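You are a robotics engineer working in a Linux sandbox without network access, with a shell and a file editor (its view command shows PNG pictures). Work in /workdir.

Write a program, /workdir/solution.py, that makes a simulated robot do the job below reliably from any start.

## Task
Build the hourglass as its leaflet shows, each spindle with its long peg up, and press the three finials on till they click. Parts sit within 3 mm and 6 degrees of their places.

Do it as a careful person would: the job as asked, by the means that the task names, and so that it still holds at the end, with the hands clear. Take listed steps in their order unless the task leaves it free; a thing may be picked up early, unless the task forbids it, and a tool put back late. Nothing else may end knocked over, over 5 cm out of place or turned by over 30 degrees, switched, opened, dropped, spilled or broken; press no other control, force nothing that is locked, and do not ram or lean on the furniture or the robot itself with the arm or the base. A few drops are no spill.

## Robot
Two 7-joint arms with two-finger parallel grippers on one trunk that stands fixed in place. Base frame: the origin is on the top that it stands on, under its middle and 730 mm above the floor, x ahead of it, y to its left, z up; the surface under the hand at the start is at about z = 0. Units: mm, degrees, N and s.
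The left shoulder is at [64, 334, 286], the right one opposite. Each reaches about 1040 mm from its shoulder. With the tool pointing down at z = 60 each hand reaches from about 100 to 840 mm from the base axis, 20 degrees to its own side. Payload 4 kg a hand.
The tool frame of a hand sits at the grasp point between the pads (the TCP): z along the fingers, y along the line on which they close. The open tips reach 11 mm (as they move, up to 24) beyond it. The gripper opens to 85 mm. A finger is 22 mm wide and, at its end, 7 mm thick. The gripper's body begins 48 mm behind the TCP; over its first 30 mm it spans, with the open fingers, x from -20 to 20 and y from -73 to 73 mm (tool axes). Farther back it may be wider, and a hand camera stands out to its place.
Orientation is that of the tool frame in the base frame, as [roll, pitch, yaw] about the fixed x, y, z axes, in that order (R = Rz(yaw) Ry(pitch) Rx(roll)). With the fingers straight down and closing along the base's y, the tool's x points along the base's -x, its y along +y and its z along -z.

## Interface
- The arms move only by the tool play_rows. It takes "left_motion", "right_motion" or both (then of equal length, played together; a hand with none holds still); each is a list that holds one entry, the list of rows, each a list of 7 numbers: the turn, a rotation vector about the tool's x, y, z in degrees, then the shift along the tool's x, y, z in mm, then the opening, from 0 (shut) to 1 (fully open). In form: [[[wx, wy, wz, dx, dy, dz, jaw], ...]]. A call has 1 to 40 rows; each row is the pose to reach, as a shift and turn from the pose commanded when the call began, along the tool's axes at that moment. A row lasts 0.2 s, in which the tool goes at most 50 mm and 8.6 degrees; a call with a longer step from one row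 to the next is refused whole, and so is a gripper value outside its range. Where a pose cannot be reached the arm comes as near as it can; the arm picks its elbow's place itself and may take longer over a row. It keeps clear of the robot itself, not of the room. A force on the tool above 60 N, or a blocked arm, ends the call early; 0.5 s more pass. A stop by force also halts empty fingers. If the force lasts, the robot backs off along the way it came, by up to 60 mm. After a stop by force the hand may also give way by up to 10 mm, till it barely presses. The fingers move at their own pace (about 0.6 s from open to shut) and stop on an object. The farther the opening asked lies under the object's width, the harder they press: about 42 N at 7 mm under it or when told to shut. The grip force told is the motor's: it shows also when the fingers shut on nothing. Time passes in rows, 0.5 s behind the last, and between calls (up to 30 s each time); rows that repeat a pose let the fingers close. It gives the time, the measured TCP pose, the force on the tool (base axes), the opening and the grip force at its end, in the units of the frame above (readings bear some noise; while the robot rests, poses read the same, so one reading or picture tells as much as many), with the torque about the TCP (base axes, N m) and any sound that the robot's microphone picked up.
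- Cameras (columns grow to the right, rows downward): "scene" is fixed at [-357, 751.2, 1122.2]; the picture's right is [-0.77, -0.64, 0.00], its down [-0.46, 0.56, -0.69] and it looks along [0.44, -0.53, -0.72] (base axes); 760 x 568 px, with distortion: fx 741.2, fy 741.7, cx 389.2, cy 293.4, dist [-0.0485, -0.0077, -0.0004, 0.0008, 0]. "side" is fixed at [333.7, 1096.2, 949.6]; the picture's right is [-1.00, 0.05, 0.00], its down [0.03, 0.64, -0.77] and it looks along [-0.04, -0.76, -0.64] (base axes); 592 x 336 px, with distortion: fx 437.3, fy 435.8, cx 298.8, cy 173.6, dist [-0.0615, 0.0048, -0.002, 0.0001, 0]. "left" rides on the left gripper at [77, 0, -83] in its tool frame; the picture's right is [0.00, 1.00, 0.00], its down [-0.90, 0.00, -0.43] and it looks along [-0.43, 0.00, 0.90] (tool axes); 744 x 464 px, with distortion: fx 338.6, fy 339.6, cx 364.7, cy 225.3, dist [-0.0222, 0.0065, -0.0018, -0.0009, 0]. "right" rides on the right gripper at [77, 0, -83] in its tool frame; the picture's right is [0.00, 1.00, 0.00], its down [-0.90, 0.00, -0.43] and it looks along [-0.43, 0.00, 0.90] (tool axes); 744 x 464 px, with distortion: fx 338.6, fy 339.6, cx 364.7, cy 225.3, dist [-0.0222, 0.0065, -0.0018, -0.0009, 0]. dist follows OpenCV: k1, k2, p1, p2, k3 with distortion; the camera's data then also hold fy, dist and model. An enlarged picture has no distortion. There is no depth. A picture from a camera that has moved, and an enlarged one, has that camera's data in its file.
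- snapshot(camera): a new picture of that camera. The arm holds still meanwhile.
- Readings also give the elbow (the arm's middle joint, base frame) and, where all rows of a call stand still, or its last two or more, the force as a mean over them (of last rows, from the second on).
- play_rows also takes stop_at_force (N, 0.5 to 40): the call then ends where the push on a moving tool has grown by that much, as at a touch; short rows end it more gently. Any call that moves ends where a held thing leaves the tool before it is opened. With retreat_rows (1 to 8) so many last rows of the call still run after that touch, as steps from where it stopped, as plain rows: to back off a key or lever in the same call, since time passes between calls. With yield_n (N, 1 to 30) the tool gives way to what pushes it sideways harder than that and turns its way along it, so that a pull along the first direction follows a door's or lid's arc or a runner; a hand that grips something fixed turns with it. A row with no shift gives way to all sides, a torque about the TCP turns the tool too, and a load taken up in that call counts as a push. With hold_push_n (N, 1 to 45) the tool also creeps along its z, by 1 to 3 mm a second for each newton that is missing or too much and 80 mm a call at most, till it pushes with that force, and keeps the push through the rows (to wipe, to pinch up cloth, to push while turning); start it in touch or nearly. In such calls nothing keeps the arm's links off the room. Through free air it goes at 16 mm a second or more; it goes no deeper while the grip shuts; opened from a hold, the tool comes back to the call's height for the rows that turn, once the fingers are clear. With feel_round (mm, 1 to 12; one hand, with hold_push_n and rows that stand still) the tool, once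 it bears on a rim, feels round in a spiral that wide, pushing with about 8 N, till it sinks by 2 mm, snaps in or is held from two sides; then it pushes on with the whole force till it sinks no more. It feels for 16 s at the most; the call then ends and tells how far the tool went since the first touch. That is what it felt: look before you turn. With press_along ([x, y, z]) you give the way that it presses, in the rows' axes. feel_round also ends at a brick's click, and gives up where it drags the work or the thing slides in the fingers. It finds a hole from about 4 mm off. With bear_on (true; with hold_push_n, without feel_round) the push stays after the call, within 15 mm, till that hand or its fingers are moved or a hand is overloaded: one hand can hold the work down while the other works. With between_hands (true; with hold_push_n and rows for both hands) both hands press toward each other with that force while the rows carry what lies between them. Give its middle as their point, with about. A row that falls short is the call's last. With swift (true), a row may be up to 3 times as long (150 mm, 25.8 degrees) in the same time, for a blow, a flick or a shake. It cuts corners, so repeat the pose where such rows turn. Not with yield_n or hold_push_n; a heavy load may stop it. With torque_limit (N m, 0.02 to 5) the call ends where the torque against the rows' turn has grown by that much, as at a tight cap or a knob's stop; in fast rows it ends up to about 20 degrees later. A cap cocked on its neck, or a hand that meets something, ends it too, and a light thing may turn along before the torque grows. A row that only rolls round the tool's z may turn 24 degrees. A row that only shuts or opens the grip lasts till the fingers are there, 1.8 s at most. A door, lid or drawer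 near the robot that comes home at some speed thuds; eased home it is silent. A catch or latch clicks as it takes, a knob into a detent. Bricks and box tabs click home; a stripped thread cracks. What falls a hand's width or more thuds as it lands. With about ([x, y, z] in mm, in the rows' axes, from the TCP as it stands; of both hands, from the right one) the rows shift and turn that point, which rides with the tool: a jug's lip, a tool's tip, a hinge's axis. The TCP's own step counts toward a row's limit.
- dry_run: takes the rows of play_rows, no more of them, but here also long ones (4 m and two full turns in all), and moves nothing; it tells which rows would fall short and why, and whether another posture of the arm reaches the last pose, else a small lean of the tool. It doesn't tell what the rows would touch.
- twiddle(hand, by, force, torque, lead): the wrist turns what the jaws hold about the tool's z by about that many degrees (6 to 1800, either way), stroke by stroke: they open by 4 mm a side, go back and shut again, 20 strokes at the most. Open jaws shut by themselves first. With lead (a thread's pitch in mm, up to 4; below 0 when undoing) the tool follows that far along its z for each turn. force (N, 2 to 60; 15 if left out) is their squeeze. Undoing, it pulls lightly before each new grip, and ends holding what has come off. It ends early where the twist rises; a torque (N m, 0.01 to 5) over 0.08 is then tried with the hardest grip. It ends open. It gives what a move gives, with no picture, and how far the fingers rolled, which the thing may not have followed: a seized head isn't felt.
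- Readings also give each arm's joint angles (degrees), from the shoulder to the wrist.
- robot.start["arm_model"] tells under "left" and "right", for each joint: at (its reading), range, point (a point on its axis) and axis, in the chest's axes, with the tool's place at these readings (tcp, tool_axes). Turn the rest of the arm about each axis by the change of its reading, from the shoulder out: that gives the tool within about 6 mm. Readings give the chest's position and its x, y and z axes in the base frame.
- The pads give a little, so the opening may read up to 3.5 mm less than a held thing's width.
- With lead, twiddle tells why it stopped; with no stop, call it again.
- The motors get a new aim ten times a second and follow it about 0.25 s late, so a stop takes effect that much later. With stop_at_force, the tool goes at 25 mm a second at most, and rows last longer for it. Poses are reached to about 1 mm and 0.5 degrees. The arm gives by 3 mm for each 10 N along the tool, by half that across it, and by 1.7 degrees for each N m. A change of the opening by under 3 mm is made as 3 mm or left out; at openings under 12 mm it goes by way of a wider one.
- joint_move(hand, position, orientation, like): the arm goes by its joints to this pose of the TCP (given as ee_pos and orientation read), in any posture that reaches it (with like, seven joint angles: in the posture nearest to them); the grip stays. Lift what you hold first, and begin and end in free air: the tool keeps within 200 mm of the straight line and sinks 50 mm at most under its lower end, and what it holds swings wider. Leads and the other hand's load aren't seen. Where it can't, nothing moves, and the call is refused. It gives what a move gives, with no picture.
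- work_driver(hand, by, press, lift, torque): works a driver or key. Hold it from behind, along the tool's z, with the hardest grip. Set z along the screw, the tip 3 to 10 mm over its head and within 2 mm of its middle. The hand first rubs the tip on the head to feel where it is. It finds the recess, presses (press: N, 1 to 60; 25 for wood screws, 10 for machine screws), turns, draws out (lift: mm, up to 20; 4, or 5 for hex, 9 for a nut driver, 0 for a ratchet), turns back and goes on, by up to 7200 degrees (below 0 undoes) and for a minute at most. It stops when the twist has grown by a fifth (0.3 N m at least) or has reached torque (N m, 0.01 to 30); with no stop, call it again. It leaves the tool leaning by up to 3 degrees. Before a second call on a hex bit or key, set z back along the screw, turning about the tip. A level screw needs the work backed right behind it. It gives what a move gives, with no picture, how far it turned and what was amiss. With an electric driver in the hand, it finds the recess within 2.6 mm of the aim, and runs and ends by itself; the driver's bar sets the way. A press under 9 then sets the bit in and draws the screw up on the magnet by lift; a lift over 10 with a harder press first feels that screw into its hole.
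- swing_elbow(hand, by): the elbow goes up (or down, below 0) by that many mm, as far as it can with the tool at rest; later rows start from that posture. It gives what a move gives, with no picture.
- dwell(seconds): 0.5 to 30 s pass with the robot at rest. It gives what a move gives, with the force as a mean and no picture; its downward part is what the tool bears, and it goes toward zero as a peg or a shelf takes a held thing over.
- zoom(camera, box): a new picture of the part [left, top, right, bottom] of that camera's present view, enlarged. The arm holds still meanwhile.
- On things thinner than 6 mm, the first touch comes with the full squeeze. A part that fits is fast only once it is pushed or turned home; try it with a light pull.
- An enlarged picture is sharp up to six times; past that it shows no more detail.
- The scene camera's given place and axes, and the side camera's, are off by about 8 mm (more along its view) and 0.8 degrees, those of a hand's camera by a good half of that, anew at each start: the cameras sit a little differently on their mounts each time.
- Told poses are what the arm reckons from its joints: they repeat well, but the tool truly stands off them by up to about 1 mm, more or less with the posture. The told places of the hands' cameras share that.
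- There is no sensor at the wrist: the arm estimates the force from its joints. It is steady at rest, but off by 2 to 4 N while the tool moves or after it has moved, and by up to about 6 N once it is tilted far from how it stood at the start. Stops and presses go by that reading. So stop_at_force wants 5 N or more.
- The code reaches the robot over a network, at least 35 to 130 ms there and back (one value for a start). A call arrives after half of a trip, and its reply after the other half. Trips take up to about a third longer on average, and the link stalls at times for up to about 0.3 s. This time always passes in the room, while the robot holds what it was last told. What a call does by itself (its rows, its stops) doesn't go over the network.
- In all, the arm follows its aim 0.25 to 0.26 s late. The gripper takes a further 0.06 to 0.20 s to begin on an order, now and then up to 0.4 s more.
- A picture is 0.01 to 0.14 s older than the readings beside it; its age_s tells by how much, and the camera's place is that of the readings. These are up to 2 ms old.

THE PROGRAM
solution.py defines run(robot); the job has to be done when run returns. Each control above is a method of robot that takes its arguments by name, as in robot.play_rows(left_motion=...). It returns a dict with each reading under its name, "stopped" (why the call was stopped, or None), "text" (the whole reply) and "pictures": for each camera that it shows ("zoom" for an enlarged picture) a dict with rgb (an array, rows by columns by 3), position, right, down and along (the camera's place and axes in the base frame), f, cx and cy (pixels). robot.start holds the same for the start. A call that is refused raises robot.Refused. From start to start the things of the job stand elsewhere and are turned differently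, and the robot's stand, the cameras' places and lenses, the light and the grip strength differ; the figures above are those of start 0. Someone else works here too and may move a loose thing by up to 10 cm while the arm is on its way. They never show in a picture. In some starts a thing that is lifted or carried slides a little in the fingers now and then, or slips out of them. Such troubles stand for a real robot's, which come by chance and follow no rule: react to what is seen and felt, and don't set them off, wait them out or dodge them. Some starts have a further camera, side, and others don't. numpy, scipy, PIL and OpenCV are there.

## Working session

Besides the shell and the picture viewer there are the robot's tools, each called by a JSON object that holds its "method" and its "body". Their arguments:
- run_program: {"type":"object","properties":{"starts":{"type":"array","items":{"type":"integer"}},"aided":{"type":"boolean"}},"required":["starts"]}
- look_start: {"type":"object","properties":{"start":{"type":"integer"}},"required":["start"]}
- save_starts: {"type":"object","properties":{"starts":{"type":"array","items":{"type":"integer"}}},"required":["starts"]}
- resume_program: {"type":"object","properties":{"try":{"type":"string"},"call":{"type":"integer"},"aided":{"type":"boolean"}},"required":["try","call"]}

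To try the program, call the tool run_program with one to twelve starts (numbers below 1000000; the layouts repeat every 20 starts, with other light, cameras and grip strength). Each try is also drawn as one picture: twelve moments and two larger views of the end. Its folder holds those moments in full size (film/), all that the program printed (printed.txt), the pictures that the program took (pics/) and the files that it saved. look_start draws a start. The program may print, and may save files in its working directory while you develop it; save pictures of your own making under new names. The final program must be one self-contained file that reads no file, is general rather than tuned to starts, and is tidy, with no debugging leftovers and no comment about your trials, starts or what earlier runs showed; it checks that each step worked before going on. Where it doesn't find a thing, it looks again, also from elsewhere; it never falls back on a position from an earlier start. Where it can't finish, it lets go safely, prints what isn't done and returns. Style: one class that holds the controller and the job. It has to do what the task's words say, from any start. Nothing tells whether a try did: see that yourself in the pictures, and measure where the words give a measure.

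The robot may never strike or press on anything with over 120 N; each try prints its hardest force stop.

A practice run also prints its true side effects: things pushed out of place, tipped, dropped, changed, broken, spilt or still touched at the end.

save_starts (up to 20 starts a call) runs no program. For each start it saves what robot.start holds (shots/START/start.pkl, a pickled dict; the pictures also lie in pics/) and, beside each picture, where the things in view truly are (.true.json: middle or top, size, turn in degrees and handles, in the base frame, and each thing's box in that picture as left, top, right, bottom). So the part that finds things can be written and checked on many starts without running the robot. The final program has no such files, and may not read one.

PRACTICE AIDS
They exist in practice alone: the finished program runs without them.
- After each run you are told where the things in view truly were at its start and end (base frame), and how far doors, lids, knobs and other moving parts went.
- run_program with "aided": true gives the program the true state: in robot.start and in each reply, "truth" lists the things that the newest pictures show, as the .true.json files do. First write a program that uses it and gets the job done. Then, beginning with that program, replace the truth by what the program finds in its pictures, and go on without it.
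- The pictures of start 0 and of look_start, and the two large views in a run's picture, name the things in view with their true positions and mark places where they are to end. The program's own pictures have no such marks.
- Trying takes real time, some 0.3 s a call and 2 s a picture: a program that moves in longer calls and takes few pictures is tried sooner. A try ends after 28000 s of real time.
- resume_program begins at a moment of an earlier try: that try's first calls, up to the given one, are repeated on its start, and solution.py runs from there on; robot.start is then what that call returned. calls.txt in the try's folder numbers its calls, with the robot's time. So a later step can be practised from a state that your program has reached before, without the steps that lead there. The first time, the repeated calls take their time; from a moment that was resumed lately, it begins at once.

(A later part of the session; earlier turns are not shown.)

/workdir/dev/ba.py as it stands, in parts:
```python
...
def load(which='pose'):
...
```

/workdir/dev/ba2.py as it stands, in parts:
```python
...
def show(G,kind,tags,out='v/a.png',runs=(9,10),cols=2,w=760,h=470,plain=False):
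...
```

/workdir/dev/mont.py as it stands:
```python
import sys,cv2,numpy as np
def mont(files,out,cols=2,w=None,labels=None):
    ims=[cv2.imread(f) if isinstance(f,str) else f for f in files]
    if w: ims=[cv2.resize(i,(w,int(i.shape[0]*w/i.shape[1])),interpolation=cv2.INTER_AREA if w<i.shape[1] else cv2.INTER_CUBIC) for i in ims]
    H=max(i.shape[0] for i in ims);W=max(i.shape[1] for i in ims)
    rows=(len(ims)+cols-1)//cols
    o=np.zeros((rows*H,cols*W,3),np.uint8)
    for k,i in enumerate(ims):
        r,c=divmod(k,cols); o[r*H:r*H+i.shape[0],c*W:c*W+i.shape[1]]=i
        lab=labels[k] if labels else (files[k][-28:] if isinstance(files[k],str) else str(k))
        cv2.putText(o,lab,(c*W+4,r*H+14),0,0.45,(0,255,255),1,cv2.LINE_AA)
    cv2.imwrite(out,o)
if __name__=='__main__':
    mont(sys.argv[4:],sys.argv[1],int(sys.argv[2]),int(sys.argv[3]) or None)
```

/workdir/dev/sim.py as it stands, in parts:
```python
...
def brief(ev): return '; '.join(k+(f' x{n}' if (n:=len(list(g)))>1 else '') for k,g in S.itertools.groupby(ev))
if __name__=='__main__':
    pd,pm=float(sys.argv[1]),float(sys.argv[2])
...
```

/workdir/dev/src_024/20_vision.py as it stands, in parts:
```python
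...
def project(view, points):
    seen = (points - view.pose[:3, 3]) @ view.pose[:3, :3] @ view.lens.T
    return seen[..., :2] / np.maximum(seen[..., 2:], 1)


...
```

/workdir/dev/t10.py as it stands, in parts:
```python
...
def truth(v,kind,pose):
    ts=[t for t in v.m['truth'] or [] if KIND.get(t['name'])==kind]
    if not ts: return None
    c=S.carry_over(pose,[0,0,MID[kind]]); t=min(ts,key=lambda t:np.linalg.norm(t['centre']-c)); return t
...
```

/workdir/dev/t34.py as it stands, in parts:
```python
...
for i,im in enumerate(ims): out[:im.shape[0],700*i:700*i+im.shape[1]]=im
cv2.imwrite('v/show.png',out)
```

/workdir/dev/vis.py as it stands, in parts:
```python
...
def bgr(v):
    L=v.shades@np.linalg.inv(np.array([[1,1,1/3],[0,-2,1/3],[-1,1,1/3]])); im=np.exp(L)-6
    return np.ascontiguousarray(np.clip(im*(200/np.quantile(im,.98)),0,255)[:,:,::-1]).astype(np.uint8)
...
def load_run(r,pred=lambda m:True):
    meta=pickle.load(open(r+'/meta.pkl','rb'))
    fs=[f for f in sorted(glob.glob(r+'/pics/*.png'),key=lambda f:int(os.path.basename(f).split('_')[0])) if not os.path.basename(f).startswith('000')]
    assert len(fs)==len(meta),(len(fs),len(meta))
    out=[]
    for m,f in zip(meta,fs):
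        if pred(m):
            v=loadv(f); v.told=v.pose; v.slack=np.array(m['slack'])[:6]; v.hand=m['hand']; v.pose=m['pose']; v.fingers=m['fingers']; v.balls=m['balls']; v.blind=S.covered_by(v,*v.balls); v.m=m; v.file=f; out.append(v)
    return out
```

{"method": "run_program", "body": {"starts": [1000,1002,1003,1005,1006,1008,1009,1012,1013,1014,1016,1019], "aided": true}}

```text
start 1000: the program ran to its end; ended at 1529 s after 669 calls; force stops 0; side effects: none; picture: runs/026_start1000/film.png
truly, at the start (base frame, mm): hourglass foot middle [153.0, -100.0, 11.0], turned -11.0 degrees; cork seat middle [288.0, -281.0, 7.0], turned 142.0 degrees; sand glass middle [206.0, -271.0, 72.0], turned -70.0 degrees; knobbed hourglass top middle [343.0, -102.0, 16.0], turned -147.0 degrees; turned spindle middle [456.0, 268.0, 21.0], turned -122.0 degrees; turned spindle middle [429.0, 225.0, 21.0], turned -122.0 degrees; turned spindle middle [403.0, 183.0, 21.0], turned -122.0 degrees; acorn finial middle [281.0, 355.0, 13.0], turned 73.0 degrees; acorn finial middle [305.0, 464.0, 13.0], turned -13.0 degrees; acorn finial middle [208.0, 9.0, 13.0], turned -36.0 degrees; hourglass leaflet middle [558.0, -257.0, 133.0], turned -89.0 degrees; spindle cradle middle [423.0, 229.0, 9.0], turned -122.0 degrees
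truly, at the end (base frame, mm): hourglass foot middle [153.0, -100.0, 11.0], turned -11.0 degrees; cork seat middle [288.0, -281.0, 7.0], turned 142.0 degrees; sand glass middle [206.0, -271.0, 72.0], turned -70.0 degrees; knobbed hourglass top middle [343.0, -102.0, 16.0], turned -147.0 degrees; turned spindle middle [570.0, 201.0, 26.0], turned 62.0 degrees; turned spindle middle [490.0, 174.0, 21.0], turned -116.0 degrees; turned spindle middle [514.0, 195.0, 18.0], turned -116.0 degrees; acorn finial middle [281.0, 355.0, 13.0], turned 73.0 degrees; acorn finial middle [305.0, 464.0, 13.0], turned -13.0 degrees; acorn finial middle [208.0, 9.0, 13.0], turned -36.0 degrees; hourglass leaflet middle [558.0, -257.0, 133.0], turned -89.0 degrees
0 3 0 X calls 669 real 4269 cpu 701

start 1002: the program ran to its end; ended at 1570 s after 639 calls; force stops 0; side effects: none; picture: runs/026_start1002/film.png
truly, at the start (base frame, mm): hourglass foot middle [465.0, 116.0, 11.0], turned 78.0 degrees; cork seat middle [291.0, 25.0, 7.0], turned -13.0 degrees; sand glass middle [262.0, -147.0, 72.0], turned 74.0 degrees; knobbed hourglass top middle [431.0, -211.0, 16.0], turned 104.0 degrees; turned spindle middle [369.0, 387.0, 21.0], turned -116.0 degrees; turned spindle middle [348.0, 342.0, 21.0], turned -116.0 degrees; turned spindle middle [326.0, 297.0, 21.0], turned -116.0 degrees; acorn finial middle [207.0, 174.0, 13.0], turned 89.0 degrees; acorn finial middle [288.0, 193.0, 13.0], turned -153.0 degrees; acorn finial middle [168.0, -12.0, 13.0], turned 103.0 degrees; spindle cradle middle [341.0, 346.0, 9.0], turned -116.0 degrees; hourglass leaflet middle [634.0, -210.0, 133.0], turned -90.0 degrees; turned bowl middle [435.0, 720.0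, 28.0], turned -90.0 degrees; chuck leaflet middle [634.0, 790.0, 133.0], turned -90.0 degrees; centring plug middle [280.0, 725.0, 13.0], turned -90.0 degrees
truly, at the end (base frame, mm): hourglass foot middle [465.0, 116.0, 11.0], turned 78.0 degrees; cork seat middle [291.0, 25.0, 7.0], turned -13.0 degrees; sand glass middle [262.0, -147.0, 72.0], turned 74.0 degrees; knobbed hourglass top middle [431.0, -211.0, 16.0], turned 104.0 degrees; turned spindle middle [333.0, -53.0, 9.0], turned 90.0 degrees; turned spindle middle [495.0, 149.0, 100.0], turned 46.0 degrees; turned spindle middle [285.0, 227.0, 9.0], turned -167.0 degrees; acorn finial middle [207.0, 174.0, 13.0], turned 89.0 degrees; acorn finial middle [275.0, 189.0, 13.0], turned -154.0 degrees; acorn finial middle [168.0, -12.0, 13.0], turned 103.0 degrees; spindle cradle middle [341.0, 345.0, 9.0], turned -116.0 degrees; hourglass leaflet middle [634.0, -210.0, 133.0], turned -90.0 degrees
0 1 0 2 | 0 calls 639 real 4624 cpu 841

start 1003: the program ran to its end; ended at 1435 s after 534 calls; force stops 0; side effects: none; picture: runs/026_start1003/film.png
truly, at the start (base frame, mm): hourglass foot middle [205.0, -24.0, 11.0], turned 137.0 degrees; cork seat middle [197.0, -178.0, 7.0], turned 154.0 degrees; sand glass middle [279.0, -215.0, 72.0], turned 57.0 degrees; knobbed hourglass top middle [207.0, -350.0, 16.0], turned -99.0 degrees; turned spindle middle [380.0, 317.0, 21.0], turned -93.0 degrees; turned spindle middle [377.0, 267.0, 21.0], turned -93.0 degrees; turned spindle middle [375.0, 217.0, 21.0], turned -93.0 degrees; acorn finial middle [437.0, 7.0, 13.0], turned 75.0 degrees; acorn finial middle [36.0, 217.0, 13.0], turned -124.0 degrees; acorn finial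 middle [251.0, 123.0, 13.0], turned 38.0 degrees; hourglass leaflet middle [521.0, -269.0, 133.0], turned -90.0 degrees; chuck leaflet middle [534.0, 740.0, 133.0], turned -90.0 degrees; turned bowl middle [335.0, 670.0, 28.0], turned -90.0 degrees; spindle cradle middle [370.0, 268.0, 9.0], turned -93.0 degrees
truly, at the end (base frame, mm): hourglass foot middle [205.0, -24.0, 11.0], turned 137.0 degrees; cork seat middle [197.0, -178.0, 7.0], turned 154.0 degrees; sand glass middle [279.0, -215.0, 72.0], turned 57.0 degrees; knobbed hourglass top middle [207.0, -350.0, 16.0], turned -99.0 degrees; turned spindle middle [249.0, -34.0, 100.0], turned -72.0 degrees; turned spindle middle [174.0, -57.0, 100.0], turned 20.0 degrees; turned spindle middle [192.0, 19.0, 100.0], turned -144.0 degrees; acorn finial middle [437.0, 7.0, 13.0], turned 75.0 degrees; acorn finial middle [36.0, 217.0, 13.0], turned -124.0 degrees; acorn finial middle [251.0, 123.0, 13.0], turned 38.0 degrees; hourglass leaflet middle [521.0, -269.0, 133.0], turned -90.0 degrees; spindle cradle middle [370.0, 272.0, 9.0], turned -92.0 degrees
0 0 0 0 | 0 0 0 0 | 0 0 0 0 | calls 534 real 4119 cpu 662

start 1005: the program ran to its end; ended at 1957 s after 849 calls; force stops 0; side effects: none; picture: runs/026_start1005/film.png
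truly, at the start (base frame, mm): hourglass foot middle [387.0, -165.0, 11.0], turned 80.0 degrees; cork seat middle [215.0, 245.0, 7.0], turned 141.0 degrees; sand glass middle [398.0, 205.0, 72.0], turned -160.0 degrees; knobbed hourglass top middle [213.0, 61.0, 16.0], turned -45.0 degrees; turned spindle middle [280.0, 520.0, 21.0], turned -70.0 degrees; turned spindle middle [297.0, 474.0, 21.0], turned -70.0 degrees; turned spindle middle [314.0, 427.0, 21.0], turned -70.0 degrees; acorn finial middle [150.0, 390.0, 13.0], turned 72.0 degrees; acorn finial middle [546.0, 261.0, 13.0], turned 43.0 degrees; acorn finial middle [303.0, 276.0, 13.0], turned -47.0 degrees; spindle cradle middle [290.0, 471.0, 9.0], turned -70.0 degrees; hourglass leaflet middle [633.0, -5.0, 133.0], turned -90.0 degrees; turned bowl middle [435.0, 870.0, 28.0], turned -90.0 degrees; chuck leaflet middle [634.0, 940.0, 133.0], turned -90.0 degrees; centring plug middle [280.0, 875.0, 13.0], turned -90.0 degrees
truly, at the end (base frame, mm): hourglass foot middle [386.0, -165.0, 11.0], turned 80.0 degrees; cork seat middle [215.0, 245.0, 7.0], turned 141.0 degrees; sand glass middle [398.0, 205.0, 72.0], turned -160.0 degrees; knobbed hourglass top middle [213.0, 61.0, 16.0], turned -45.0 degrees; turned spindle middle [249.0, 431.0, 18.0], turned -85.0 degrees; turned spindle middle [222.0, 397.0, 26.0], turned 27.0 degrees; turned spindle middle [342.0, -157.0, 100.0], turned -170.0 degrees; acorn finial middle [150.0, 390.0, 13.0], turned 72.0 degrees; acorn finial middle [546.0, 261.0, 13.0], turned 43.0 degrees; acorn finial middle [303.0, 276.0, 13.0], turned -47.0 degrees; spindle cradle middle [268.0, 471.0, 9.0], turned -69.0 degrees
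0 1 3 0 | 11 X calls 849 real 4986 cpu 844

start 1006: the program ran to its end; ended at 1505 s after 706 calls; force stops 0; side effects: none; picture: runs/026_start1006/film.png
truly, at the start (base frame, mm): hourglass foot middle [266.0, 196.0, 11.0], turned 27.0 degrees; cork seat middle [304.0, -381.0, 7.0], turned 133.0 degrees; sand glass middle [350.0, -48.0, 72.0], turned 164.0 degrees; knobbed hourglass top middle [205.0, -180.0, 16.0], turned -94.0 degrees; turned spindle middle [318.0, 438.0, 21.0], turned -81.0 degrees; turned spindle middle [326.0, 388.0, 21.0], turned -81.0 degrees; turned spindle middle [334.0, 339.0, 21.0], turned -81.0 degrees; acorn finial middle [539.0, 129.0, 13.0], turned 157.0 degrees; acorn finial middle [432.0, 117.0, 13.0], turned 107.0 degrees; acorn finial middle [123.0, 272.0, 13.0], turned -169.0 degrees; turned bowl middle [435.0, 770.0, 28.0], turned -90.0 degrees; chuck leaflet middle [634.0, 840.0, 133.0], turned -90.0 degrees; spindle cradle middle [318.0, 387.0, 9.0], turned -81.0 degrees; centring plug middle [280.0, 775.0, 13.0], turned -90.0 degrees; hourglass leaflet middle [590.0, -221.0, 133.0], turned -85.0 degrees
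truly, at the end (base frame, mm): hourglass foot middle [265.0, 196.0, 11.0], turned 26.0 degrees; cork seat middle [304.0, -381.0, 7.0], turned 133.0 degrees; sand glass middle [350.0, -48.0, 72.0], turned 164.0 degrees; knobbed hourglass top middle [205.0, -180.0, 16.0], turned -94.0 degrees; turned spindle middle [306.0, 411.0, 20.0], turned -121.0 degrees; turned spindle middle [240.0, 158.0, 100.0], turned 87.0 degrees; turned spindle middle [272.0, 396.0, 13.0], turned -174.0 degrees; acorn finial middle [539.0, 129.0, 13.0], turned 157.0 degrees; acorn finial middle [432.0, 117.0, 13.0], turned 107.0 degrees; acorn finial middle [123.0, 272.0, 13.0], turned -169.0 degrees; hourglass leaflet middle [590.0, -221.0, 133.0], turned -85.0 degrees; spindle cradle middle [318.0, 387.0, 9.0], turned -81.0 degrees
0 1 0 0 | 0 0 X calls 705 real 3716 cpu 526

start 1008: the program ran to its end; ended at 1786 s after 624 calls; force stops 0; side effects: none; picture: runs/026_start1008/film.png
truly, at the start (base frame, mm): hourglass foot middle [260.0, -236.0, 11.0], turned 67.0 degrees; cork seat middle [487.0, -458.0, 7.0], turned 135.0 degrees; sand glass middle [399.0, -136.0, 72.0], turned 99.0 degrees; knobbed hourglass top middle [333.0, -409.0, 16.0], turned 127.0 degrees; turned spindle middle [303.0, 222.0, 21.0], turned -72.0 degrees; turned spindle middle [318.0, 174.0, 21.0], turned -72.0 degrees; turned spindle middle [333.0, 126.0, 21.0], turned -72.0 degrees; acorn finial middle [284.0, -13.0, 13.0], turned -178.0 degrees; acorn finial middle [116.0, -117.0, 13.0], turned 88.0 degrees; acorn finial middle [60.0, 89.0, 13.0], turned -65.0 degrees; hourglass leaflet middle [637.0, -81.0, 133.0], turned -38.0 degrees; spindle cradle middle [310.0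, 172.0, 9.0], turned -72.0 degrees
truly, at the end (base frame, mm): hourglass foot middle [260.0, -236.0, 11.0], turned 66.0 degrees; cork seat middle [487.0, -458.0, 7.0], turned 135.0 degrees; sand glass middle [399.0, -136.0, 72.0], turned 99.0 degrees; knobbed hourglass top middle [333.0, -409.0, 16.0], turned 127.0 degrees; turned spindle middle [218.0, -217.0, 100.0], turned 37.0 degrees; turned spindle middle [181.0, 490.0, 11.0], turned -77.0 degrees; turned spindle middle [296.0, -209.0, 100.0], turned -98.0 degrees; acorn finial middle [284.0, -13.0, 13.0], turned -178.0 degrees; acorn finial middle [116.0, -117.0, 13.0], turned 88.0 degrees; acorn finial middle [60.0, 89.0, 13.0], turned -65.0 degrees; spindle cradle middle [310.0, 171.0, 9.0], turned -73.0 degrees
truly, parts that move: window sash turns from 0 (shut) to 80 (open) degrees: 0 at the start, 0 to 0 on the way, 0 at the end
0 1 0 0 | 0 0 0 0 | X calls 620 real 4669 cpu 820

start 1009: the program ran to its end; ended at 1658 s after 741 calls; force stops 0; side effects: none; picture: runs/026_start1009/film.png
truly, at the start (base frame, mm): hourglass foot middle [241.0, -299.0, 11.0], turned -95.0 degrees; cork seat middle [147.0, -456.0, 7.0], turned -61.0 degrees; sand glass middle [114.0, -805.0, 72.0], turned 55.0 degrees; knobbed hourglass top middle [78.0, -594.0, 16.0], turned 105.0 degrees; turned spindle middle [330.0, -73.0, 21.0], turned -92.0 degrees; turned spindle middle [328.0, -123.0, 21.0], turned -92.0 degrees; turned spindle middle [326.0, -173.0, 21.0], turned -92.0 degrees; acorn finial middle [412.0, -312.0, 13.0], turned 5.0 degrees; acorn finial middle [10.0, -124.0, 13.0], turned -152.0 degrees; acorn finial middle [278.0, 22.0, 13.0], turned 45.0 degrees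; hourglass leaflet middle [411.0, -684.0, 133.0], turned -104.0 degrees; spindle cradle middle [321.0, -122.0, 9.0], turned -92.0 degrees; turned bowl middle [335.0, 270.0, 28.0], turned -90.0 degrees
truly, at the end (base frame, mm): hourglass foot middle [241.0, -299.0, 11.0], turned -95.0 degrees; cork seat middle [147.0, -456.0, 7.0], turned -61.0 degrees; sand glass middle [114.0, -805.0, 72.0], turned 55.0 degrees; knobbed hourglass top middle [78.0, -594.0, 16.0], turned 105.0 degrees; turned spindle middle [308.0, -53.0, 23.0], turned 149.0 degrees; turned spindle middle [339.0, -105.0, 20.0], turned -115.0 degrees; turned spindle middle [222.0, -258.0, 100.0], turned -28.0 degrees; acorn finial middle [412.0, -312.0, 13.0], turned 5.0 degrees; acorn finial middle [10.0, -124.0, 13.0], turned -152.0 degrees; acorn finial middle [278.0, 22.0, 13.0], turned 45.0 degrees
0 1 1 0 | X calls 741 real 4568 cpu 829

start 1012: the program ran to its end; ended at 2043 s after 825 calls; force stops 0; side effects: none; picture: runs/026_start1012/film.png
truly, at the start (base frame, mm): hourglass foot middle [228.0, -325.0, 11.0], turned 150.0 degrees; cork seat middle [383.0, -101.0, 7.0], turned 18.0 degrees; sand glass middle [438.0, -464.0, 72.0], turned 100.0 degrees; knobbed hourglass top middle [481.0, -267.0, 16.0], turned -88.0 degrees; turned spindle middle [204.0, 30.0, 21.0], turned -55.0 degrees; turned spindle middle [232.0, -11.0, 21.0], turned -55.0 degrees; turned spindle middle [261.0, -52.0, 21.0], turned -55.0 degrees; acorn finial middle [395.0, 124.0, 13.0], turned -82.0 degrees; acorn finial middle [70.0, 119.0, 13.0], turned 66.0 degrees; acorn finial middle [284.0, -161.0, 13.0], turned -121.0 degrees; spindle cradle middle [226.0, -15.0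, 9.0], turned -55.0 degrees; hourglass leaflet middle [622.0, -61.0, 133.0], turned -45.0 degrees
truly, at the end (base frame, mm): hourglass foot middle [228.0, -325.0, 11.0], turned 150.0 degrees; cork seat middle [383.0, -101.0, 7.0], turned 18.0 degrees; sand glass middle [438.0, -464.0, 72.0], turned 100.0 degrees; knobbed hourglass top middle [481.0, -267.0, 16.0], turned -88.0 degrees; turned spindle middle [232.0, 9.0, 20.0], turned -138.0 degrees; turned spindle middle [234.0, -14.0, 21.0], turned -55.0 degrees; turned spindle middle [153.0, -40.0, 19.0], turned -32.0 degrees; acorn finial middle [395.0, 124.0, 13.0], turned -82.0 degrees; acorn finial middle [70.0, 119.0, 13.0], turned 66.0 degrees; acorn finial middle [284.0, -161.0, 13.0], turned -121.0 degrees
0 0 1 X calls 825 real 4763 cpu 778

start 1013: the program ran to its end; ended at 1708 s after 768 calls; force stops 0; side effects: none; picture: runs/026_start1013/film.png
truly, at the start (base frame, mm): hourglass foot middle [354.0, -126.0, 11.0], turned -70.0 degrees; cork seat middle [172.0, -230.0, 7.0], turned -96.0 degrees; sand glass middle [200.0, -296.0, 72.0], turned -100.0 degrees; knobbed hourglass top middle [389.0, -450.0, 16.0], turned 15.0 degrees; turned spindle middle [484.0, 168.0, 21.0], turned -79.0 degrees; turned spindle middle [493.0, 119.0, 21.0], turned -79.0 degrees; turned spindle middle [502.0, 70.0, 21.0], turned -79.0 degrees; acorn finial middle [201.0, -98.0, 13.0], turned -30.0 degrees; acorn finial middle [248.0, 258.0, 13.0], turned 129.0 degrees; acorn finial middle [211.0, 58.0, 13.0], turned -35.0 degrees; hourglass leaflet middle [605.0, -286.0, 133.0], turned -94.0 degrees; spindle cradle middle [485.0, 118.0, 9.0], turned -79.0 degrees
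truly, at the end (base frame, mm): hourglass foot middle [353.0, -126.0, 11.0], turned -70.0 degrees; cork seat middle [172.0, -230.0, 7.0], turned -96.0 degrees; sand glass middle [200.0, -296.0, 72.0], turned -100.0 degrees; knobbed hourglass top middle [389.0, -450.0, 16.0], turned 15.0 degrees; turned spindle middle [318.0, -97.0, 100.0], turned 125.0 degrees; turned spindle middle [285.0, 112.0, 9.0], turned -120.0 degrees; turned spindle middle [262.0, -62.0, 9.0], turned 109.0 degrees; acorn finial middle [199.0, -102.0, 13.0], turned -30.0 degrees; acorn finial middle [248.0, 258.0, 13.0], turned 129.0 degrees; acorn finial middle [211.0, 58.0, 13.0], turned -35.0 degrees; hourglass leaflet middle [605.0, -286.0, 133.0], turned -94.0 degrees; turned bowl middle [435.0, 570.0, 28.0], turned -90.0 degrees; chuck leaflet middle [634.0, 640.0, 133.0], turned -90.0 degrees; centring plug middle [280.0, 575.0, 13.0], turned -90.0 degrees
0 1 0 0 | 0 0 3 calls 768 real 4352 cpu 709

start 1014: the program ran to its end; ended at 1331 s after 542 calls; force stops 0; side effects: none; picture: runs/026_start1014/film.png
truly, at the start (base frame, mm): hourglass foot middle [395.0, -559.0, 11.0], turned -69.0 degrees; cork seat middle [240.0, -552.0, 7.0], turned 156.0 degrees; sand glass middle [166.0, -688.0, 72.0], turned -49.0 degrees; knobbed hourglass top middle [284.0, -841.0, 16.0], turned -154.0 degrees; turned spindle middle [322.0, -105.0, 21.0], turned -121.0 degrees; turned spindle middle [296.0, -148.0, 21.0], turned -121.0 degrees; turned spindle middle [271.0, -191.0, 21.0], turned -121.0 degrees; acorn finial middle [235.0, -429.0, 13.0], turned -163.0 degrees; acorn finial middle [322.0, -333.0, 13.0], turned 66.0 degrees; acorn finial middle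 [369.0, -444.0, 13.0], turned -112.0 degrees; hourglass leaflet middle [628.0, -684.0, 133.0], turned -89.0 degrees; spindle cradle middle [290.0, -145.0, 9.0], turned -121.0 degrees; turned bowl middle [435.0, 270.0, 28.0], turned -90.0 degrees; chuck leaflet middle [634.0, 340.0, 133.0], turned -90.0 degrees
truly, at the end (base frame, mm): hourglass foot middle [395.0, -560.0, 11.0], turned -69.0 degrees; cork seat middle [240.0, -552.0, 7.0], turned 156.0 degrees; sand glass middle [166.0, -688.0, 72.0], turned -49.0 degrees; knobbed hourglass top middle [284.0, -841.0, 16.0], turned -154.0 degrees; turned spindle middle [360.0, -531.0, 100.0], turned 41.0 degrees; turned spindle middle [437.0, -544.0, 100.0], turned 20.0 degrees; turned spindle middle [387.0, -604.0, 100.0], turned -79.0 degrees; acorn finial middle [235.0, -429.0, 13.0], turned -163.0 degrees; acorn finial middle [322.0, -333.0, 13.0], turned 66.0 degrees; acorn finial middle [369.0, -444.0, 13.0], turned -112.0 degrees; chuck leaflet middle [634.0, 340.0, 133.0], turned -90.0 degrees; turned bowl middle [435.0, 270.0, 28.0], turned -90.0 degrees
0 0 0 0 | 0 0 0 0 | 0 0 0 3 | calls 542 real 3733 cpu 567

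start 1016: the program ran to its end; ended at 1327 s after 626 calls; force stops 0; side effects: none; picture: runs/026_start1016/film.png
truly, at the start (base frame, mm): hourglass foot middle [340.0, -161.0, 11.0], turned -159.0 degrees; cork seat middle [97.0, -190.0, 7.0], turned 28.0 degrees; sand glass middle [177.0, -287.0, 72.0], turned -127.0 degrees; knobbed hourglass top middle [289.0, -446.0, 16.0], turned 9.0 degrees; turned spindle middle [380.0, 231.0, 21.0], turned -109.0 degrees; turned spindle middle [364.0, 184.0, 21.0], turned -109.0 degrees; turned spindle middle [348.0, 137.0, 21.0], turned -109.0 degrees; acorn finial middle [140.0, -19.0, 13.0], turned 164.0 degrees; acorn finial middle [253.0, 2.0, 13.0], turned 128.0 degrees; acorn finial middle [204.0, -212.0, 13.0], turned -88.0 degrees; hourglass leaflet middle [534.0, -360.0, 133.0], turned -90.0 degrees; spindle cradle middle [357.0, 186.0, 9.0], turned -109.0 degrees
truly, at the end (base frame, mm): hourglass foot middle [340.0, -161.0, 11.0], turned -159.0 degrees; cork seat middle [97.0, -190.0, 7.0], turned 28.0 degrees; sand glass middle [177.0, -287.0, 72.0], turned -127.0 degrees; knobbed hourglass top middle [289.0, -446.0, 16.0], turned 9.0 degrees; turned spindle middle [295.0, -154.0, 100.0], turned 96.0 degrees; turned spindle middle [363.0, 184.0, 21.0], turned -109.0 degrees; turned spindle middle [341.0, 157.0, 26.0], turned 33.0 degrees; acorn finial middle [140.0, -19.0, 13.0], turned 164.0 degrees; acorn finial middle [241.0, -39.0, 13.0], turned 131.0 degrees; acorn finial middle [204.0, -212.0, 13.0], turned -88.0 degrees; hourglass leaflet middle [534.0, -360.0, 133.0], turned -90.0 degrees
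0 3 0 0 | X calls 623 real 3569 cpu 523

start 1019: the program ran to its end; ended at 1742 s after 640 calls; force stops 0; side effects: none; picture: runs/026_start1019/film.png
truly, at the start (base frame, mm): hourglass foot middle [417.0, -46.0, 11.0], turned -116.0 degrees; cork seat middle [216.0, -24.0, 7.0], turned -177.0 degrees; sand glass middle [352.0, -406.0, 72.0], turned -161.0 degrees; knobbed hourglass top middle [422.0, -260.0, 16.0], turned -13.0 degrees; turned spindle middle [458.0, 254.0, 21.0], turned -68.0 degrees; turned spindle middle [477.0, 207.0, 21.0], turned -68.0 degrees; turned spindle middle [495.0, 161.0, 21.0], turned -68.0 degrees; acorn finial middle [289.0, -87.0, 13.0], turned -166.0 degrees; acorn finial middle [228.0, -94.0, 13.0], turned 69.0 degrees; acorn finial middle [174.0, 114.0, 13.0], turned -127.0 degrees; spindle cradle middle [470.0, 205.0, 9.0], turned -68.0 degrees; hourglass leaflet middle [619.0, -269.0, 133.0], turned -91.0 degrees
truly, at the end (base frame, mm): hourglass foot middle [416.0, -46.0, 11.0], turned -115.0 degrees; cork seat middle [216.0, -24.0, 7.0], turned -177.0 degrees; sand glass middle [352.0, -406.0, 72.0], turned -161.0 degrees; knobbed hourglass top middle [422.0, -260.0, 16.0], turned -13.0 degrees; turned spindle middle [379.0, -72.0, 100.0], turned -173.0 degrees; turned spindle middle [412.0, -1.0, 100.0], turned 116.0 degrees; turned spindle middle [213.0, -240.0, 9.0], turned 0.0 degrees; acorn finial middle [289.0, -87.0, 13.0], turned -166.0 degrees; acorn finial middle [228.0, -94.0, 13.0], turned 69.0 degrees; acorn finial middle [171.0, 113.0, 13.0], turned -127.0 degrees; hourglass leaflet middle [619.0, -269.0, 133.0], turned -91.0 degrees; turned bowl middle [435.0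, 670.0, 28.0], turned -90.0 degrees
0 0 0 0 | 0 0 0 0 | 0 0 1 0 calls 640 real 4820 cpu 951
```

```bash
cd /workdir; cat > dev/ev.sh <<'EOF'
#!/bin/bash
# compact events of a log: run_start, from-line, count
awk '/^  #/{n=$1} /DROPPED|RECOVERED|Setback|> search|> set_down|> take|> push|> review|LIES|noted spindle|PART|EXAMINE/{print n, $0}' /workdir/runs/$1/log.txt | sed -E 's/ +/ /g; s/Setback: //; s/spindle //; s/([0-9])\.[0-9]+([] ])/\1\2/g' | awk -v a=${2:-0} '{k=substr($1,2)+0; if(k>=a) print}' | head -${3:-60} | cut -c1-110
EOF
chmod +x dev/ev.sh; for s in 1000 1002 1003 1005 1006 1008 1009 1012 1013 1014 1016 1019; do echo -n "$s: "; awk '/^  #/{n=substr($1,2)} /DROPPED/{d=n; s=0} /> search/{s++} /RECOVERED/{printf "%s-%s(%s,%s) ", d,n,s,substr($2,1,1); d=""; s=0} END{print ""}' runs/026_start$s/log.txt; done
```

```text
1000: -139(,T) 141-204(1,T) 206-232(1,T) 235-666(3,F) 
1002: -142(,T) 144-287(1,T) 289-314(1,T) 316-580(2,T) -628(1,T) 
1003: -151(,T) 153-179(1,T) 182-207(1,T) 209-251(1,T) -298(0,T) 301-343(1,T) 345-369(1,T) 371-395(1,T) -426(0,T) 429-453(1,T) 455-480(1,T) 482-506(1,T) 
1005: -139(,T) 141-193(2,T) 195-238(1,T) 242-274(1,T) -407(3,T) 411-846(3,F) 
1006: -134(,T) 136-277(1,T) 280-305(1,T) 308-351(1,T) -384(0,T) 386-425(1,T) 428-703(2,F) 
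1008: -126(,T) 128-272(1,T) 274-298(1,T) 300-327(1,T) -362(0,T) 367-397(1,T) -430(1,T) 435-461(1,T) -616(4,F) 
1009: -132(,T) 135-294(1,T) 296-458(1,T) 460-537(1,T) -740(2,F) 
1012: -118(,T) 120-174(1,T) 176-319(1,T) 321-823(9,F) 
1013: -148(,T) 151-289(1,T) 291-415(1,T) 418-443(1,T) -473(0,T) 475-499(1,T) 501-757(4,T) 
1014: -136(,T) 138-165(1,T) 167-193(1,T) 195-235(1,T) -265(0,T) 267-293(1,T) -342(1,T) 344-385(1,T) -419(0,T) 421-446(1,T) 448-473(1,T) 475-518(1,T) 
1016: -133(,T) 135-402(2,T) 405-429(1,T) 431-458(1,T) -621(1,F) 
1019: -157(,T) 159-183(1,T) 185-226(1,T) 229-309(1,T) -392(1,T) 394-421(1,T) 424-449(1,T) 452-476(1,T) -508(0,T) 510-534(1,T) 536-601(2,T) 603-627(1,T) 
```

```bash
cd /workdir && dev/ev.sh 026_start1000 141 70; sed -n 1,175p src/20_vision.py
```

```text
#141 DROPPED [426 235 81] 165.86223126858718
#141 > search spindle
#149 EXAMINE [436 251 21] share 0.81
#155 LIES [-0. 25. 21.] yaw -180 tilt 90
#155 noted 21 [436 251 21. ] off [0 1 0. ] yaw 0 tilt 90.0/90
#155 neither hand can get at the spindle.
#155 neither hand can get at the spindle.
#155 neither hand can get at the spindle.
#155 > take left 14
#158 PART shares 0 0 0 moved [-0 0 0. ] off [1. 0 0. ] yaw -0 tilt 90.0/90
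#165 > set_down left
#173 > take left 21
#175 PART shares 0 0 0 moved [-2 0 0. ] off [-2. 1 0. ] yaw 0 tilt 90.0/90
#182 > set_down left
#191 > take right 21
#197 PART shares 0 0 0 moved [0 0 0. ] off [0 1 0. ] yaw 0 tilt 90.0/90
#204 RECOVERED True 3
#206 DROPPED [456 232 92 ] 189.64230984674285
#206 > search spindle
#215 EXAMINE [458 240 19] share 0.82
#221 LIES [25. 28. 21.] yaw -180 tilt 90
#221 noted 22 [459 240 21. ] off [0 1 3. ] yaw 179 tilt 90.0/91
#221 > take right 14
#225 PART shares 0 0 0 moved [ 2 -0 -0. ] off [0 0 0. ] yaw -0 tilt 90.0/90
#232 RECOVERED True 0
#235 DROPPED [424 241 88] 321.137485401615
#235 > search spindle
#328 EXAMINE [ 363 1315 22] share 0.57
#328 EXAMINE [ 361 1307 25] share 0.57
#328 EXAMINE [ 369 1310 23] share 0.56
#328 EXAMINE [ 367 1302 26] share 0.55
#328 EXAMINE [ 368 1340 14] share 0.55
#328 EXAMINE [ 373 1337 14] share 0.55
#328 EXAMINE [ 371 1366 5] share 0.53
#365 a is nowhere to be seen.
#365 neither hand can get at the spindle.
#365 neither hand can get at the spindle.
#365 > review 
#372 neither hand can get at the spindle.
#372 neither hand can get at the spindle.
#372 neither hand can get at the spindle.
#372 neither hand can get at the spindle.
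#372 > push_clear 12
#383 neither hand can get at the spindle.
#383 > search spindle
#459 EXAMINE [ 198 1239 25] share 0.51
#459 EXAMINE [ 195 1247 22] share 0.50
#459 EXAMINE [ 191 1284 15] share 0.50
#459 EXAMINE [ 187. 1301 10] share 0.50
#518 a is nowhere to be seen.
#518 > take left 22
#524 PART shares 0 moved [0. 0. 0.] off [-61 49 3. ] yaw 174 tilt 90.0/91
#524 the is not where it was.
#524 > search spindle
#666 a is nowhere to be seen.
#666 RECOVERED False 11


# ------------------------------------------------------------------------------------------ pictures

def camera_pose(picture):
    axes = np.array([picture['right'], picture['down'], picture['along']]).T
    return pose_of(picture['position'], Rotation.from_matrix(axes).as_matrix())


def lens_of(picture):
    return np.array([[picture['f'], 0, picture['cx']], [0, picture.get('fy', picture['f']), picture['cy']], [0, 0, 1]])


def view_of(picture):
    """A picture without distortion, as warmth (red over blue), rosiness (both over green) and lightness."""
    lens, rgb = lens_of(picture), np.asarray(picture['rgb'], np.float32)
    maps = cv2.initUndistortRectifyMap(lens, np.array(picture.get('dist', [0.0] * 5)), None, lens, rgb.shape[1::-1], 5)
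    logs = np.log(np.maximum(cv2.remap(rgb, *maps, cv2.INTER_CUBIC, borderMode=cv2.BORDER_REPLICATE), 0) + 6)
    shades = logs @ np.array([[1, 1, 1 / 3], [0, -2, 1 / 3], [-1, 1, 1 / 3]], np.float32)
    return SimpleNamespace(lens=lens, pose=camera_pose(picture), shades=shades)


def project(view, points):
    seen = (points - view.pose[:3, 3]) @ view.pose[:3, :3] @ view.lens.T
    return seen[..., :2] / np.maximum(seen[..., 2:], 1)


def rays(view, pixels):
    """Directions in the base frame, one unit deep each."""
    pixels = np.concatenate([pixels, np.ones_like(pixels[..., :1])], -1)
    return pixels @ (view.pose[:3, :3] @ np.linalg.inv(view.lens)).T


def on_level(view, pixels, height):
    along = rays(view, pixels)
    return view.pose[:3, 3] + along * (height - view.pose[2, 3]) / np.minimum(along[..., 2:], -1e-3)


def in_picture(view, pixels):
    return ((pixels > 2) & (pixels < np.array(view.shades.shape[1::-1]) - 3)).all(-1)


def shows(view, points):
    """Whether a view takes in each point, clear of the robot."""
    pixels = project(view, points)
    inside = in_picture(view, pixels)
    inside[inside] = ~view.blind[tuple(pixels[inside].astype(int).T[::-1])]
    return inside


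def covered_by(view, centres, radii):
    """The pixels that these balls hide."""
    height, width = view.shades.shape[:2]
    along = unit(rays(view, np.dstack(np.meshgrid(np.arange(1.5, width, 4), np.arange(1.5, height, 4)))))
    ranges = np.linalg.norm(centres - view.pose[:3, 3], axis=1)
    out = ranges > radii + 10
    covered = along @ (centres[out] - view.pose[:3, 3]).T > np.sqrt(ranges[out] ** 2 - radii[out] ** 2)
    return cv2.resize(covered.any(2).astype(np.uint8), (width, height), interpolation=cv2.INTER_NEAREST) > 0


def stereo_points(view, others):
    """The points of the room that a view and some others from nearby places agree on."""
    def texture(view):
        light = cv2.GaussianBlur(view.shades[..., 2], (0, 0), 1)
        return (light - cv2.GaussianBlur(light, (0, 0), 5)) * ~view.blind

    def pooled(values):
        return cv2.GaussianBlur(values, (0, 0), 3)

    fixed, nearness = texture(view)[::2, ::2], np.linspace(1 / 1400, 1 / 140, 90)
    power, scores = pooled(fixed ** 2), np.zeros((len(nearness), *fixed.shape), np.float32)
    for other in others:
        moving, step = texture(other), np.linalg.inv(other.pose) @ view.pose
        for score, value in zip(scores, nearness):
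            warp = other.lens @ (step[:3, :3] + np.outer(step[:3, 3], [0, 0, value])) @ np.linalg.inv(view.lens)
            warped = cv2.warpPerspective(moving, warp * [2, 2, 1], fixed.shape[::-1],
                                         flags=cv2.INTER_LINEAR | cv2.WARP_INVERSE_MAP)
            score += pooled(fixed * warped) / np.sqrt(power * pooled(warped ** 2) + 1e-12) / len(others)
    peak = scores.argmax(0).clip(1, len(nearness) - 2)
    before, best, after = (np.take_along_axis(scores, peak[None] + side, 0)[0] for side in (-1, 0, 1))
    rival = np.where(np.abs(np.arange(len(nearness))[:, None, None] - peak) > 3, scores, -1).max(0)
    sure = (best > 0.72) & (1 - rival > 2 * (1 - best) + 0.05) & ~view.blind[::2, ::2]
    levels = np.where(sure, 16 * (peak + summit(before, best, after)), 0).astype(np.int16)
    rows, columns = np.nonzero(cv2.filterSpeckles(levels, 0, 80, 12)[0])
    depths = 1 / np.interp(levels[rows, columns] / 16, np.arange(len(nearness)), nearness)
    return view.pose[:3, 3] + rays(view, 2.0 * np.c_[columns, rows]) * depths[:, None]


def summit(before, here, after):
    """Where a parabola through three neighbouring values peaks."""
    return np.clip((before - after) / (2 * (before + after - 2 * here) - 1e-9), -1, 1)


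def against_table(view):
    """The shades of a view less those of the table round about."""
    gain, zero = np.array([100, 100, 40], np.float32), np.array([128, 128, 0], np.float32)
    coarse = np.clip(view.shades * gain + zero, 0, 255).astype(np.uint8)
    coarse[view.blind] = np.median(coarse[~view.blind], 0)
    window = int(min(40 * view.lens[0, 0] / view.pose[2, 3], 60)) * 2 + 1
    table = cv2.resize(cv2.medianBlur(coarse[::4, ::4], window), view.blind.shape[::-1])
    return (cv2.GaussianBlur(view.shades, (0, 0), 1) - (table - zero) / gain) * ~view.blind[..., None]


def blobs_in(view):
    """Patches that stand out from the table: the convex outline and the shade of each."""
    shades = against_table(view)
    warmth, rose = shades[..., 0], cv2.GaussianBlur(shades[..., 1], (0, 0), 1.5)
    for mask in (warmth > 0.12, warmth > 0.22, warmth > 0.4, warmth > 0.65, rose > 0.05, rose < -0.05,
                 warmth < -0.08, warmth < -0.2):
        mask = cv2.morphologyEx(mask.astype(np.uint8), cv2.MORPH_OPEN, np.ones((3, 3)))
        _, labels, boxes, _ = cv2.connectedComponentsWithStats(mask)
        for label, (left, top, width, height, area) in enumerate(boxes[1:], 1):
            if area > 30:
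                patch = labels[top:top + height, left:left + width] == label
                rows, columns = np.nonzero(patch) + np.array([[top], [left]])
                outline = cv2.convexHull(np.c_[columns, rows].astype(np.float32))[:, 0]
                if area > 0.4 * cv2.contourArea(outline) > 0:
                    yield outline, np.median(shades[rows, columns], 0)


def outline_of(view, kind, pose):
    """The convex outline of what is opaque of a part."""
    return cv2.convexHull(project(view, carry_over(pose, rings_of(OPAQUE.get(kind, kind)))).astype(np.float32))[:, 0]


def without(view, parts):
    """A view in which these parts make no blobs."""
    blind = view.blind.astype(np.uint8)
    for part in parts:
        if shows(view, centre_of(part.kind, part.pose)[None])[0]:
            cv2.fillConvexPoly(blind, outline_of(view, part.kind, part.pose).astype(np.int32), 1)
    return SimpleNamespace(**vars(view) | {'blind': cv2.dilate(blind, np.ones((5, 5))) > 0})


def middle_of(outline):
    moments = cv2.moments(outline)
    return np.array([moments['m10'], moments['m01']]) / max(moments['m00'], 1e-6)


def sightings(view, wanted):
    """The poses in which parts would look like the blobs of a view: overlap, kind, pose, best first.

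    wanted: for each kind, the rests to try.
    """
    found = []
    for outline, shade in blobs_in(view):
        middle, area = middle_of(outline), cv2.contourArea(outline)
        for kind, rests in wanted.items():
            if not ((shade > SHADES[kind][0]) & (shade < SHADES[kind][1])).all():
                continue
            for height, tilt in rests:
                flat = on_level(view, outline, height)[:, :2]
                lengthwise = np.linalg.svd(flat - flat.mean(0))[2][0]
                turns = [0, 180] if kind == 'spindle' else range(0, 360, 15) if 10 < tilt < 170 else [0]
                for angle in bearing_of(lengthwise) + np.array(turns):
                    pose = pose_of(on_level(view, middle, height), turn([0, 0, angle]) @ turn([0, tilt, 0]))
                    for _ in range(3):
                        expected = outline_of(view, kind, pose)
                        pose[:3, 3] = on_level(view, project(view, pose[:3, 3]) + middle - middle_of(expected), height)
                        if not 0.3 < cv2.contourArea(expected) / area < 3:
                            break
                    else:
                        common = cv2.intersectConvexConvex(expected, outline)[0]
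                        found.append((common / (area + cv2.contourArea(expected) - common), kind, pose))
    return sorted((sighting for sighting in found if sighting[0] > 0.6), key=lambda sighting: -sighting[0])


def turned_to_holes(view, kind, pose):
    """A disc's pose, turned so that its holes lie on the darkest spots."""
    angles = np.arange(0, 360, 1.5)
    spots = [[HOLE_CIRCLE + x, y, FOOT_FACE if kind == 'foot' else TOP_FACE] for x in (-2, 0, 2) for y in (-2, 0, 2)]
    pixels = project(view, np.array([carry_over(pose @ spin(angle), spots) for angle in angles])).astype(np.float32)
    light = cv2.remap(view.shades[..., 2], pixels, None, cv2.INTER_LINEAR, borderMode=cv2.BORDER_REPLICATE).mean(1)
    light -= (np.roll(light, 9) + np.roll(light, -9)) / 2
    return pose @ spin(angles[light.reshape(3, -1).sum(0).argmin()])
```

```bash
cd /workdir && cat src/22_fit.py
```

```text
def visible_edges(view, bodies, screens):
    """The edges of bodies (kind, pose) that neither they nor the screens hide."""
    eye = view.pose[:3, 3]
    shapes = [(shape, pose @ place) for kind, pose in bodies
              for shape, place in [(kind, np.eye(4))] + DETAILS.get(kind, [])]
    points, across, outward = (np.concatenate(column) for column in zip(*(edges_of(*shape, eye) for shape in shapes)))
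    ways = (points + 0.4 * outward)[:, None] + unit(eye - points)[:, None] * (0.08 * np.arange(3, 50)[:, None] ** 2)
    shown = in_picture(view, project(view, points))
    for kind, pose in bodies + screens:
        shown[shown] = ~within(OPAQUE.get(kind, kind), pose, ways[shown]).any(1)
    for _, pose, size in view.fingers:
        start, ends = ((place - pose[:3, 3]) @ pose[:3, :3] for place in (eye, points))
        shares = (np.array([[[-1]], [[1]]]) * size[:3] - start) / (ends - start + 1e-9)
        shown &= shares.min(0).max(1) > np.minimum(shares.max(0).min(1), 1)
    return points[shown], across[shown]


def nearest_steps(view, points, across, reach):
    """How far across each edge the picture shows a step in shade, and how well that step suits."""
    pixel = np.linalg.norm(points - view.pose[:3, 3], axis=1).mean() / view.lens[0, 0]
    blur = max(pixel, reach / 3, 0.2)
    reach = max(reach, pixel)
    offsets = np.arange(-(count := int(5 * reach / blur) + 6), count + 1) * blur / 2
    along = np.cross(across, unit(points - view.pose[:3, 3]))
    lines = points[:, None] + across[:, None] * offsets[:, None]
    shades = cv2.blur(view.shades, (size := 2 * int(0.5 * blur / pixel + 0.4) + 1, size))
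    samples = sum(cv2.remap(shades, project(view, lines + side * along[:, None]).astype(np.float32), None,
                            cv2.INTER_LINEAR, borderMode=cv2.BORDER_REPLICATE) for side in (-0.5, 0, 0.5)) / 3
    slope = np.linalg.norm(gaussian_filter1d(samples, 1.5, axis=1, order=1) * [6, 6, 4], axis=2)
    before, here, after = slope[:, :-2], slope[:, 1:-1], slope[:, 2:]
    places = offsets[1:-1] + blur / 2 * summit(before, here, after)
    faint = 0.04 + 2 * np.quantile(slope, 0.3)
    peaks = (here >= before) & (here > after)
    suits = peaks * here ** 2 / (here ** 2 + faint ** 2) * np.exp(-(places / reach) ** 2 / 2)
    best = (suits * here ** 0.5).argmax(1)[:, None]
    return np.take_along_axis(places, best, 1)[:, 0], np.take_along_axis(suits, best, 1)[:, 0]


def nudge(frame, twist):
    """The move of a shift and a turn that are given in a frame."""
    return frame @ pose_of(twist[:3], turn(twist[3:])) @ np.linalg.inv(frame)


def effects_of(frame, view, points, across):
    """How far points go across their edges for each shift and turn of a body in its frame, and of the camera."""
    def effects(axes):
        return np.c_[across @ axes[:3, :3], np.radians(np.cross(points - axes[:3, 3], across)) @ axes[:3, :3]]

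    return np.hstack([effects(frame), -effects(view.pose)])


def corrected(view, change):
    """A view with its camera shifted and turned on its mount."""
    return SimpleNamespace(**vars(view) | {'pose': view.pose @ nudge(np.eye(4), change)})


def settle(change, spread, effects, misses, weights):
    """A least squares step: the change that mends the misses and keeps within its spread."""
    weighted = (effects * spread).T * weights
    normal = weighted @ effects * spread + np.eye(12)
    return change + spread * np.linalg.solve(normal, weighted @ misses - change / spread)


def fit_bodies(views, bodies, pose, slack, screens=(), reach=3.0, frame=None):
    """Moves bodies (kind, place within the pose) as one till their edges lie on those of the views.

    slack: how far they may shift along, and turn about, the axes of the frame (the base's axes at the first body's
    centre, if none is given). The views tell the same of their camera.
    Gives the new pose, the camera's correction, and the count and the share of the edges that were found.
    """
    frame = pose_of(centre_of(bodies[0][0], pose @ bodies[0][1])) if frame is None else frame
    change = np.zeros(12)
    for reach in np.r_[np.geomspace(reach, 0.5, 5), 0.5, 0.5]:
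        moved, rows = nudge(frame, change[:6]) @ pose, []
        for view in (corrected(view, change[6:]) for view in views):
            points, across = visible_edges(view, [(kind, moved @ place) for kind, place in bodies], list(screens))
            if len(points) < 15:
                return SimpleNamespace(pose=pose, correction=np.zeros(6), count=0, share=0.0)
            rows.append((effects_of(frame, view, points, across), *nearest_steps(view, points, across, reach)))
        effects, misses, found = map(np.concatenate, zip(*rows))
        weights = found / reach ** 2 * min(TRUSTED * len(views) / len(found), 1)
        change = settle(change, np.r_[slack, views[0].slack], effects, misses, weights)
    pose = nudge(frame, change[:6]) @ pose
    return SimpleNamespace(pose=pose, correction=change[6:], count=len(found), share=found.mean())


def hollow_end(views, pose):
    """Which end of a seat's pose has the hollow: 1 the upper, -1 the lower, 0 if no view looks squarely enough at one.

    The closed end is evenly light; at the open end the rim stands out from the hollow.
    """
    verdicts = [(0, 0)]
    for view in views:
        eye = carry_over(np.linalg.inv(pose), view.pose[:3, 3])
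        end, height = (1, SEAT_HEIGHT) if eye[2] > SEAT_HEIGHT / 2 else (-1, 0)
        facing, pixel = abs(unit(eye - UP * height)[2]), np.linalg.norm(eye) / view.lens[0, 0]
        spoke = np.array([[radius, 0, height] for radius in (11, 12, 13, 16, 16.5, 17)])
        pixels = project(view, carry_over(pose, spoke @ turn([[0, 0, angle] for angle in range(0, 360, 5)])))
        if facing > 0.3 and pixel < 1.5 and in_picture(view, pixels).all():
            light = cv2.remap(view.shades[..., 2], pixels.astype(np.float32), None, cv2.INTER_LINEAR)
            hollow, rim = light.reshape(12, -1, 2, 3).mean((1, 3)).T
            verdicts.append((facing, end if np.abs(rim - hollow).mean() > 0.14 else -end))
    return max(verdicts)[1]


def fit_part(views, kind, pose, *arguments, **options):
    """The fit of one part, with the evidence that it is there: above zero, it is."""
    fit = fit_bodies(views, [(kind, np.eye(4))], pose, *arguments, **options)
    fit.kind, fit.evidence = kind, (fit.share - LEAST_SHARE[kind]) * fit.count / len(views)
    fit.end = hollow_end([corrected(view, fit.correction) for view in views], fit.pose) if kind == 'seat' else 1
    if fit.end < 0:
        fit.pose = fit.pose @ SEAT_TURNED_OVER
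    return fit


def fit_camera(views, kind, poses):
    """The fit of a camera's correction to views of a part on the table, given the pose that each view suggests."""
    frame, slack, rows = pose_of(poses[0][:3, 3]), (20, 20, 0.02, 0.02, 0.02, 4), []
    for view, pose in zip(views, poses):
        points, across, _ = edges_of(kind, poses[0], view.pose[:3, 3])
        misses = ((carry_over(pose @ np.linalg.inv(poses[0]), points) - points) * across).sum(1)
        rows.append((effects_of(frame, view, points, across), misses, np.full(len(points), 10 / len(points))))
    change = settle(np.zeros(12), np.r_[slack, CAMERA_SLACK], *map(np.concatenate, zip(*rows)))
    pose, correction = nudge(frame, change[:6]) @ poses[0], change[6:]
    for reach in (4, 3, 2):
        moved = [corrected(view, correction) for view in views]
        pose = turned_to_holes(moved[0], kind, pose) if kind in DISCS else pose
        fit = fit_part(moved, kind, at_rest(kind, pose), slack, reach=reach)
        pose, correction = fit.pose, correction + fit.correction
    fit.correction = correction
    return fit
```

```bash
cd /workdir && cat > dev/piles.py <<'EOF'
"""The first scans of all searches for spindles in the drop tests, with truth."""
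from vis import *
def episodes(runs,first=1):
    for r in runs:
        log=open(r+'/log.txt').read().split('\n'); n=0; starts=[]
        for l in log:
            if l.startswith('  #'): n=int(l.split()[0][1:])
            if l.startswith('> search spindle'): starts.append(n)
        meta=pickle.load(open(r+'/meta.pkl','rb'))
        for s in starts:
            ms=[]
            for m in meta:
                if m['n']>s:
                    if m['tag']!='search': break
                    ms.append(m)
            ns=[m['n'] for m in ms[:3*first]]
            if len(ns)>=3: yield r,s,ns,len(ms)
def spindles(views):
    out=[]
    for v in views:
        for t in v.m['truth'] or []:
            if t['name']=='turned spindle' and t['centre'][2]<90 and all(np.linalg.norm(np.subtract(t['centre'],o['centre']))>2 for o in out): out.append(t)
    return out
if __name__=='__main__':
    E=list(episodes(sorted(glob.glob('runs/026_*')))); print(len(E)); ims=[]
    for r,s,ns,count in E:
        if count>12:
            v=load_run(r,lambda m:m['n']==ns[0])[0]; T=spindles([v])
            if not T: print(r,s,'none in view'); continue
            P=S.project(v,np.array([t['centre'] for t in T],float)); c=P.mean(0); im=bgr(v); h=110
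            c=np.clip(c,h,np.array(im.shape[1::-1])-h).astype(int); im=cv2.resize(im[c[1]-h:c[1]+h,c[0]-h:c[0]+h],(300,300),interpolation=cv2.INTER_CUBIC)
            cv2.putText(im,f"{r[-4:]} {s} ({count})",(3,16),0,.55,(255,0,0),2); ims.append(im)
    W=6; out=np.zeros((300*((len(ims)+W-1)//W),300*W,3),np.uint8)
    for i,im in enumerate(ims): out[i//W*300:i//W*300+300,i%W*300:i%W*300+300]=im
    cv2.imwrite('v/show.png',out)
EOF
python dev/piles.py
```

```text
83
```

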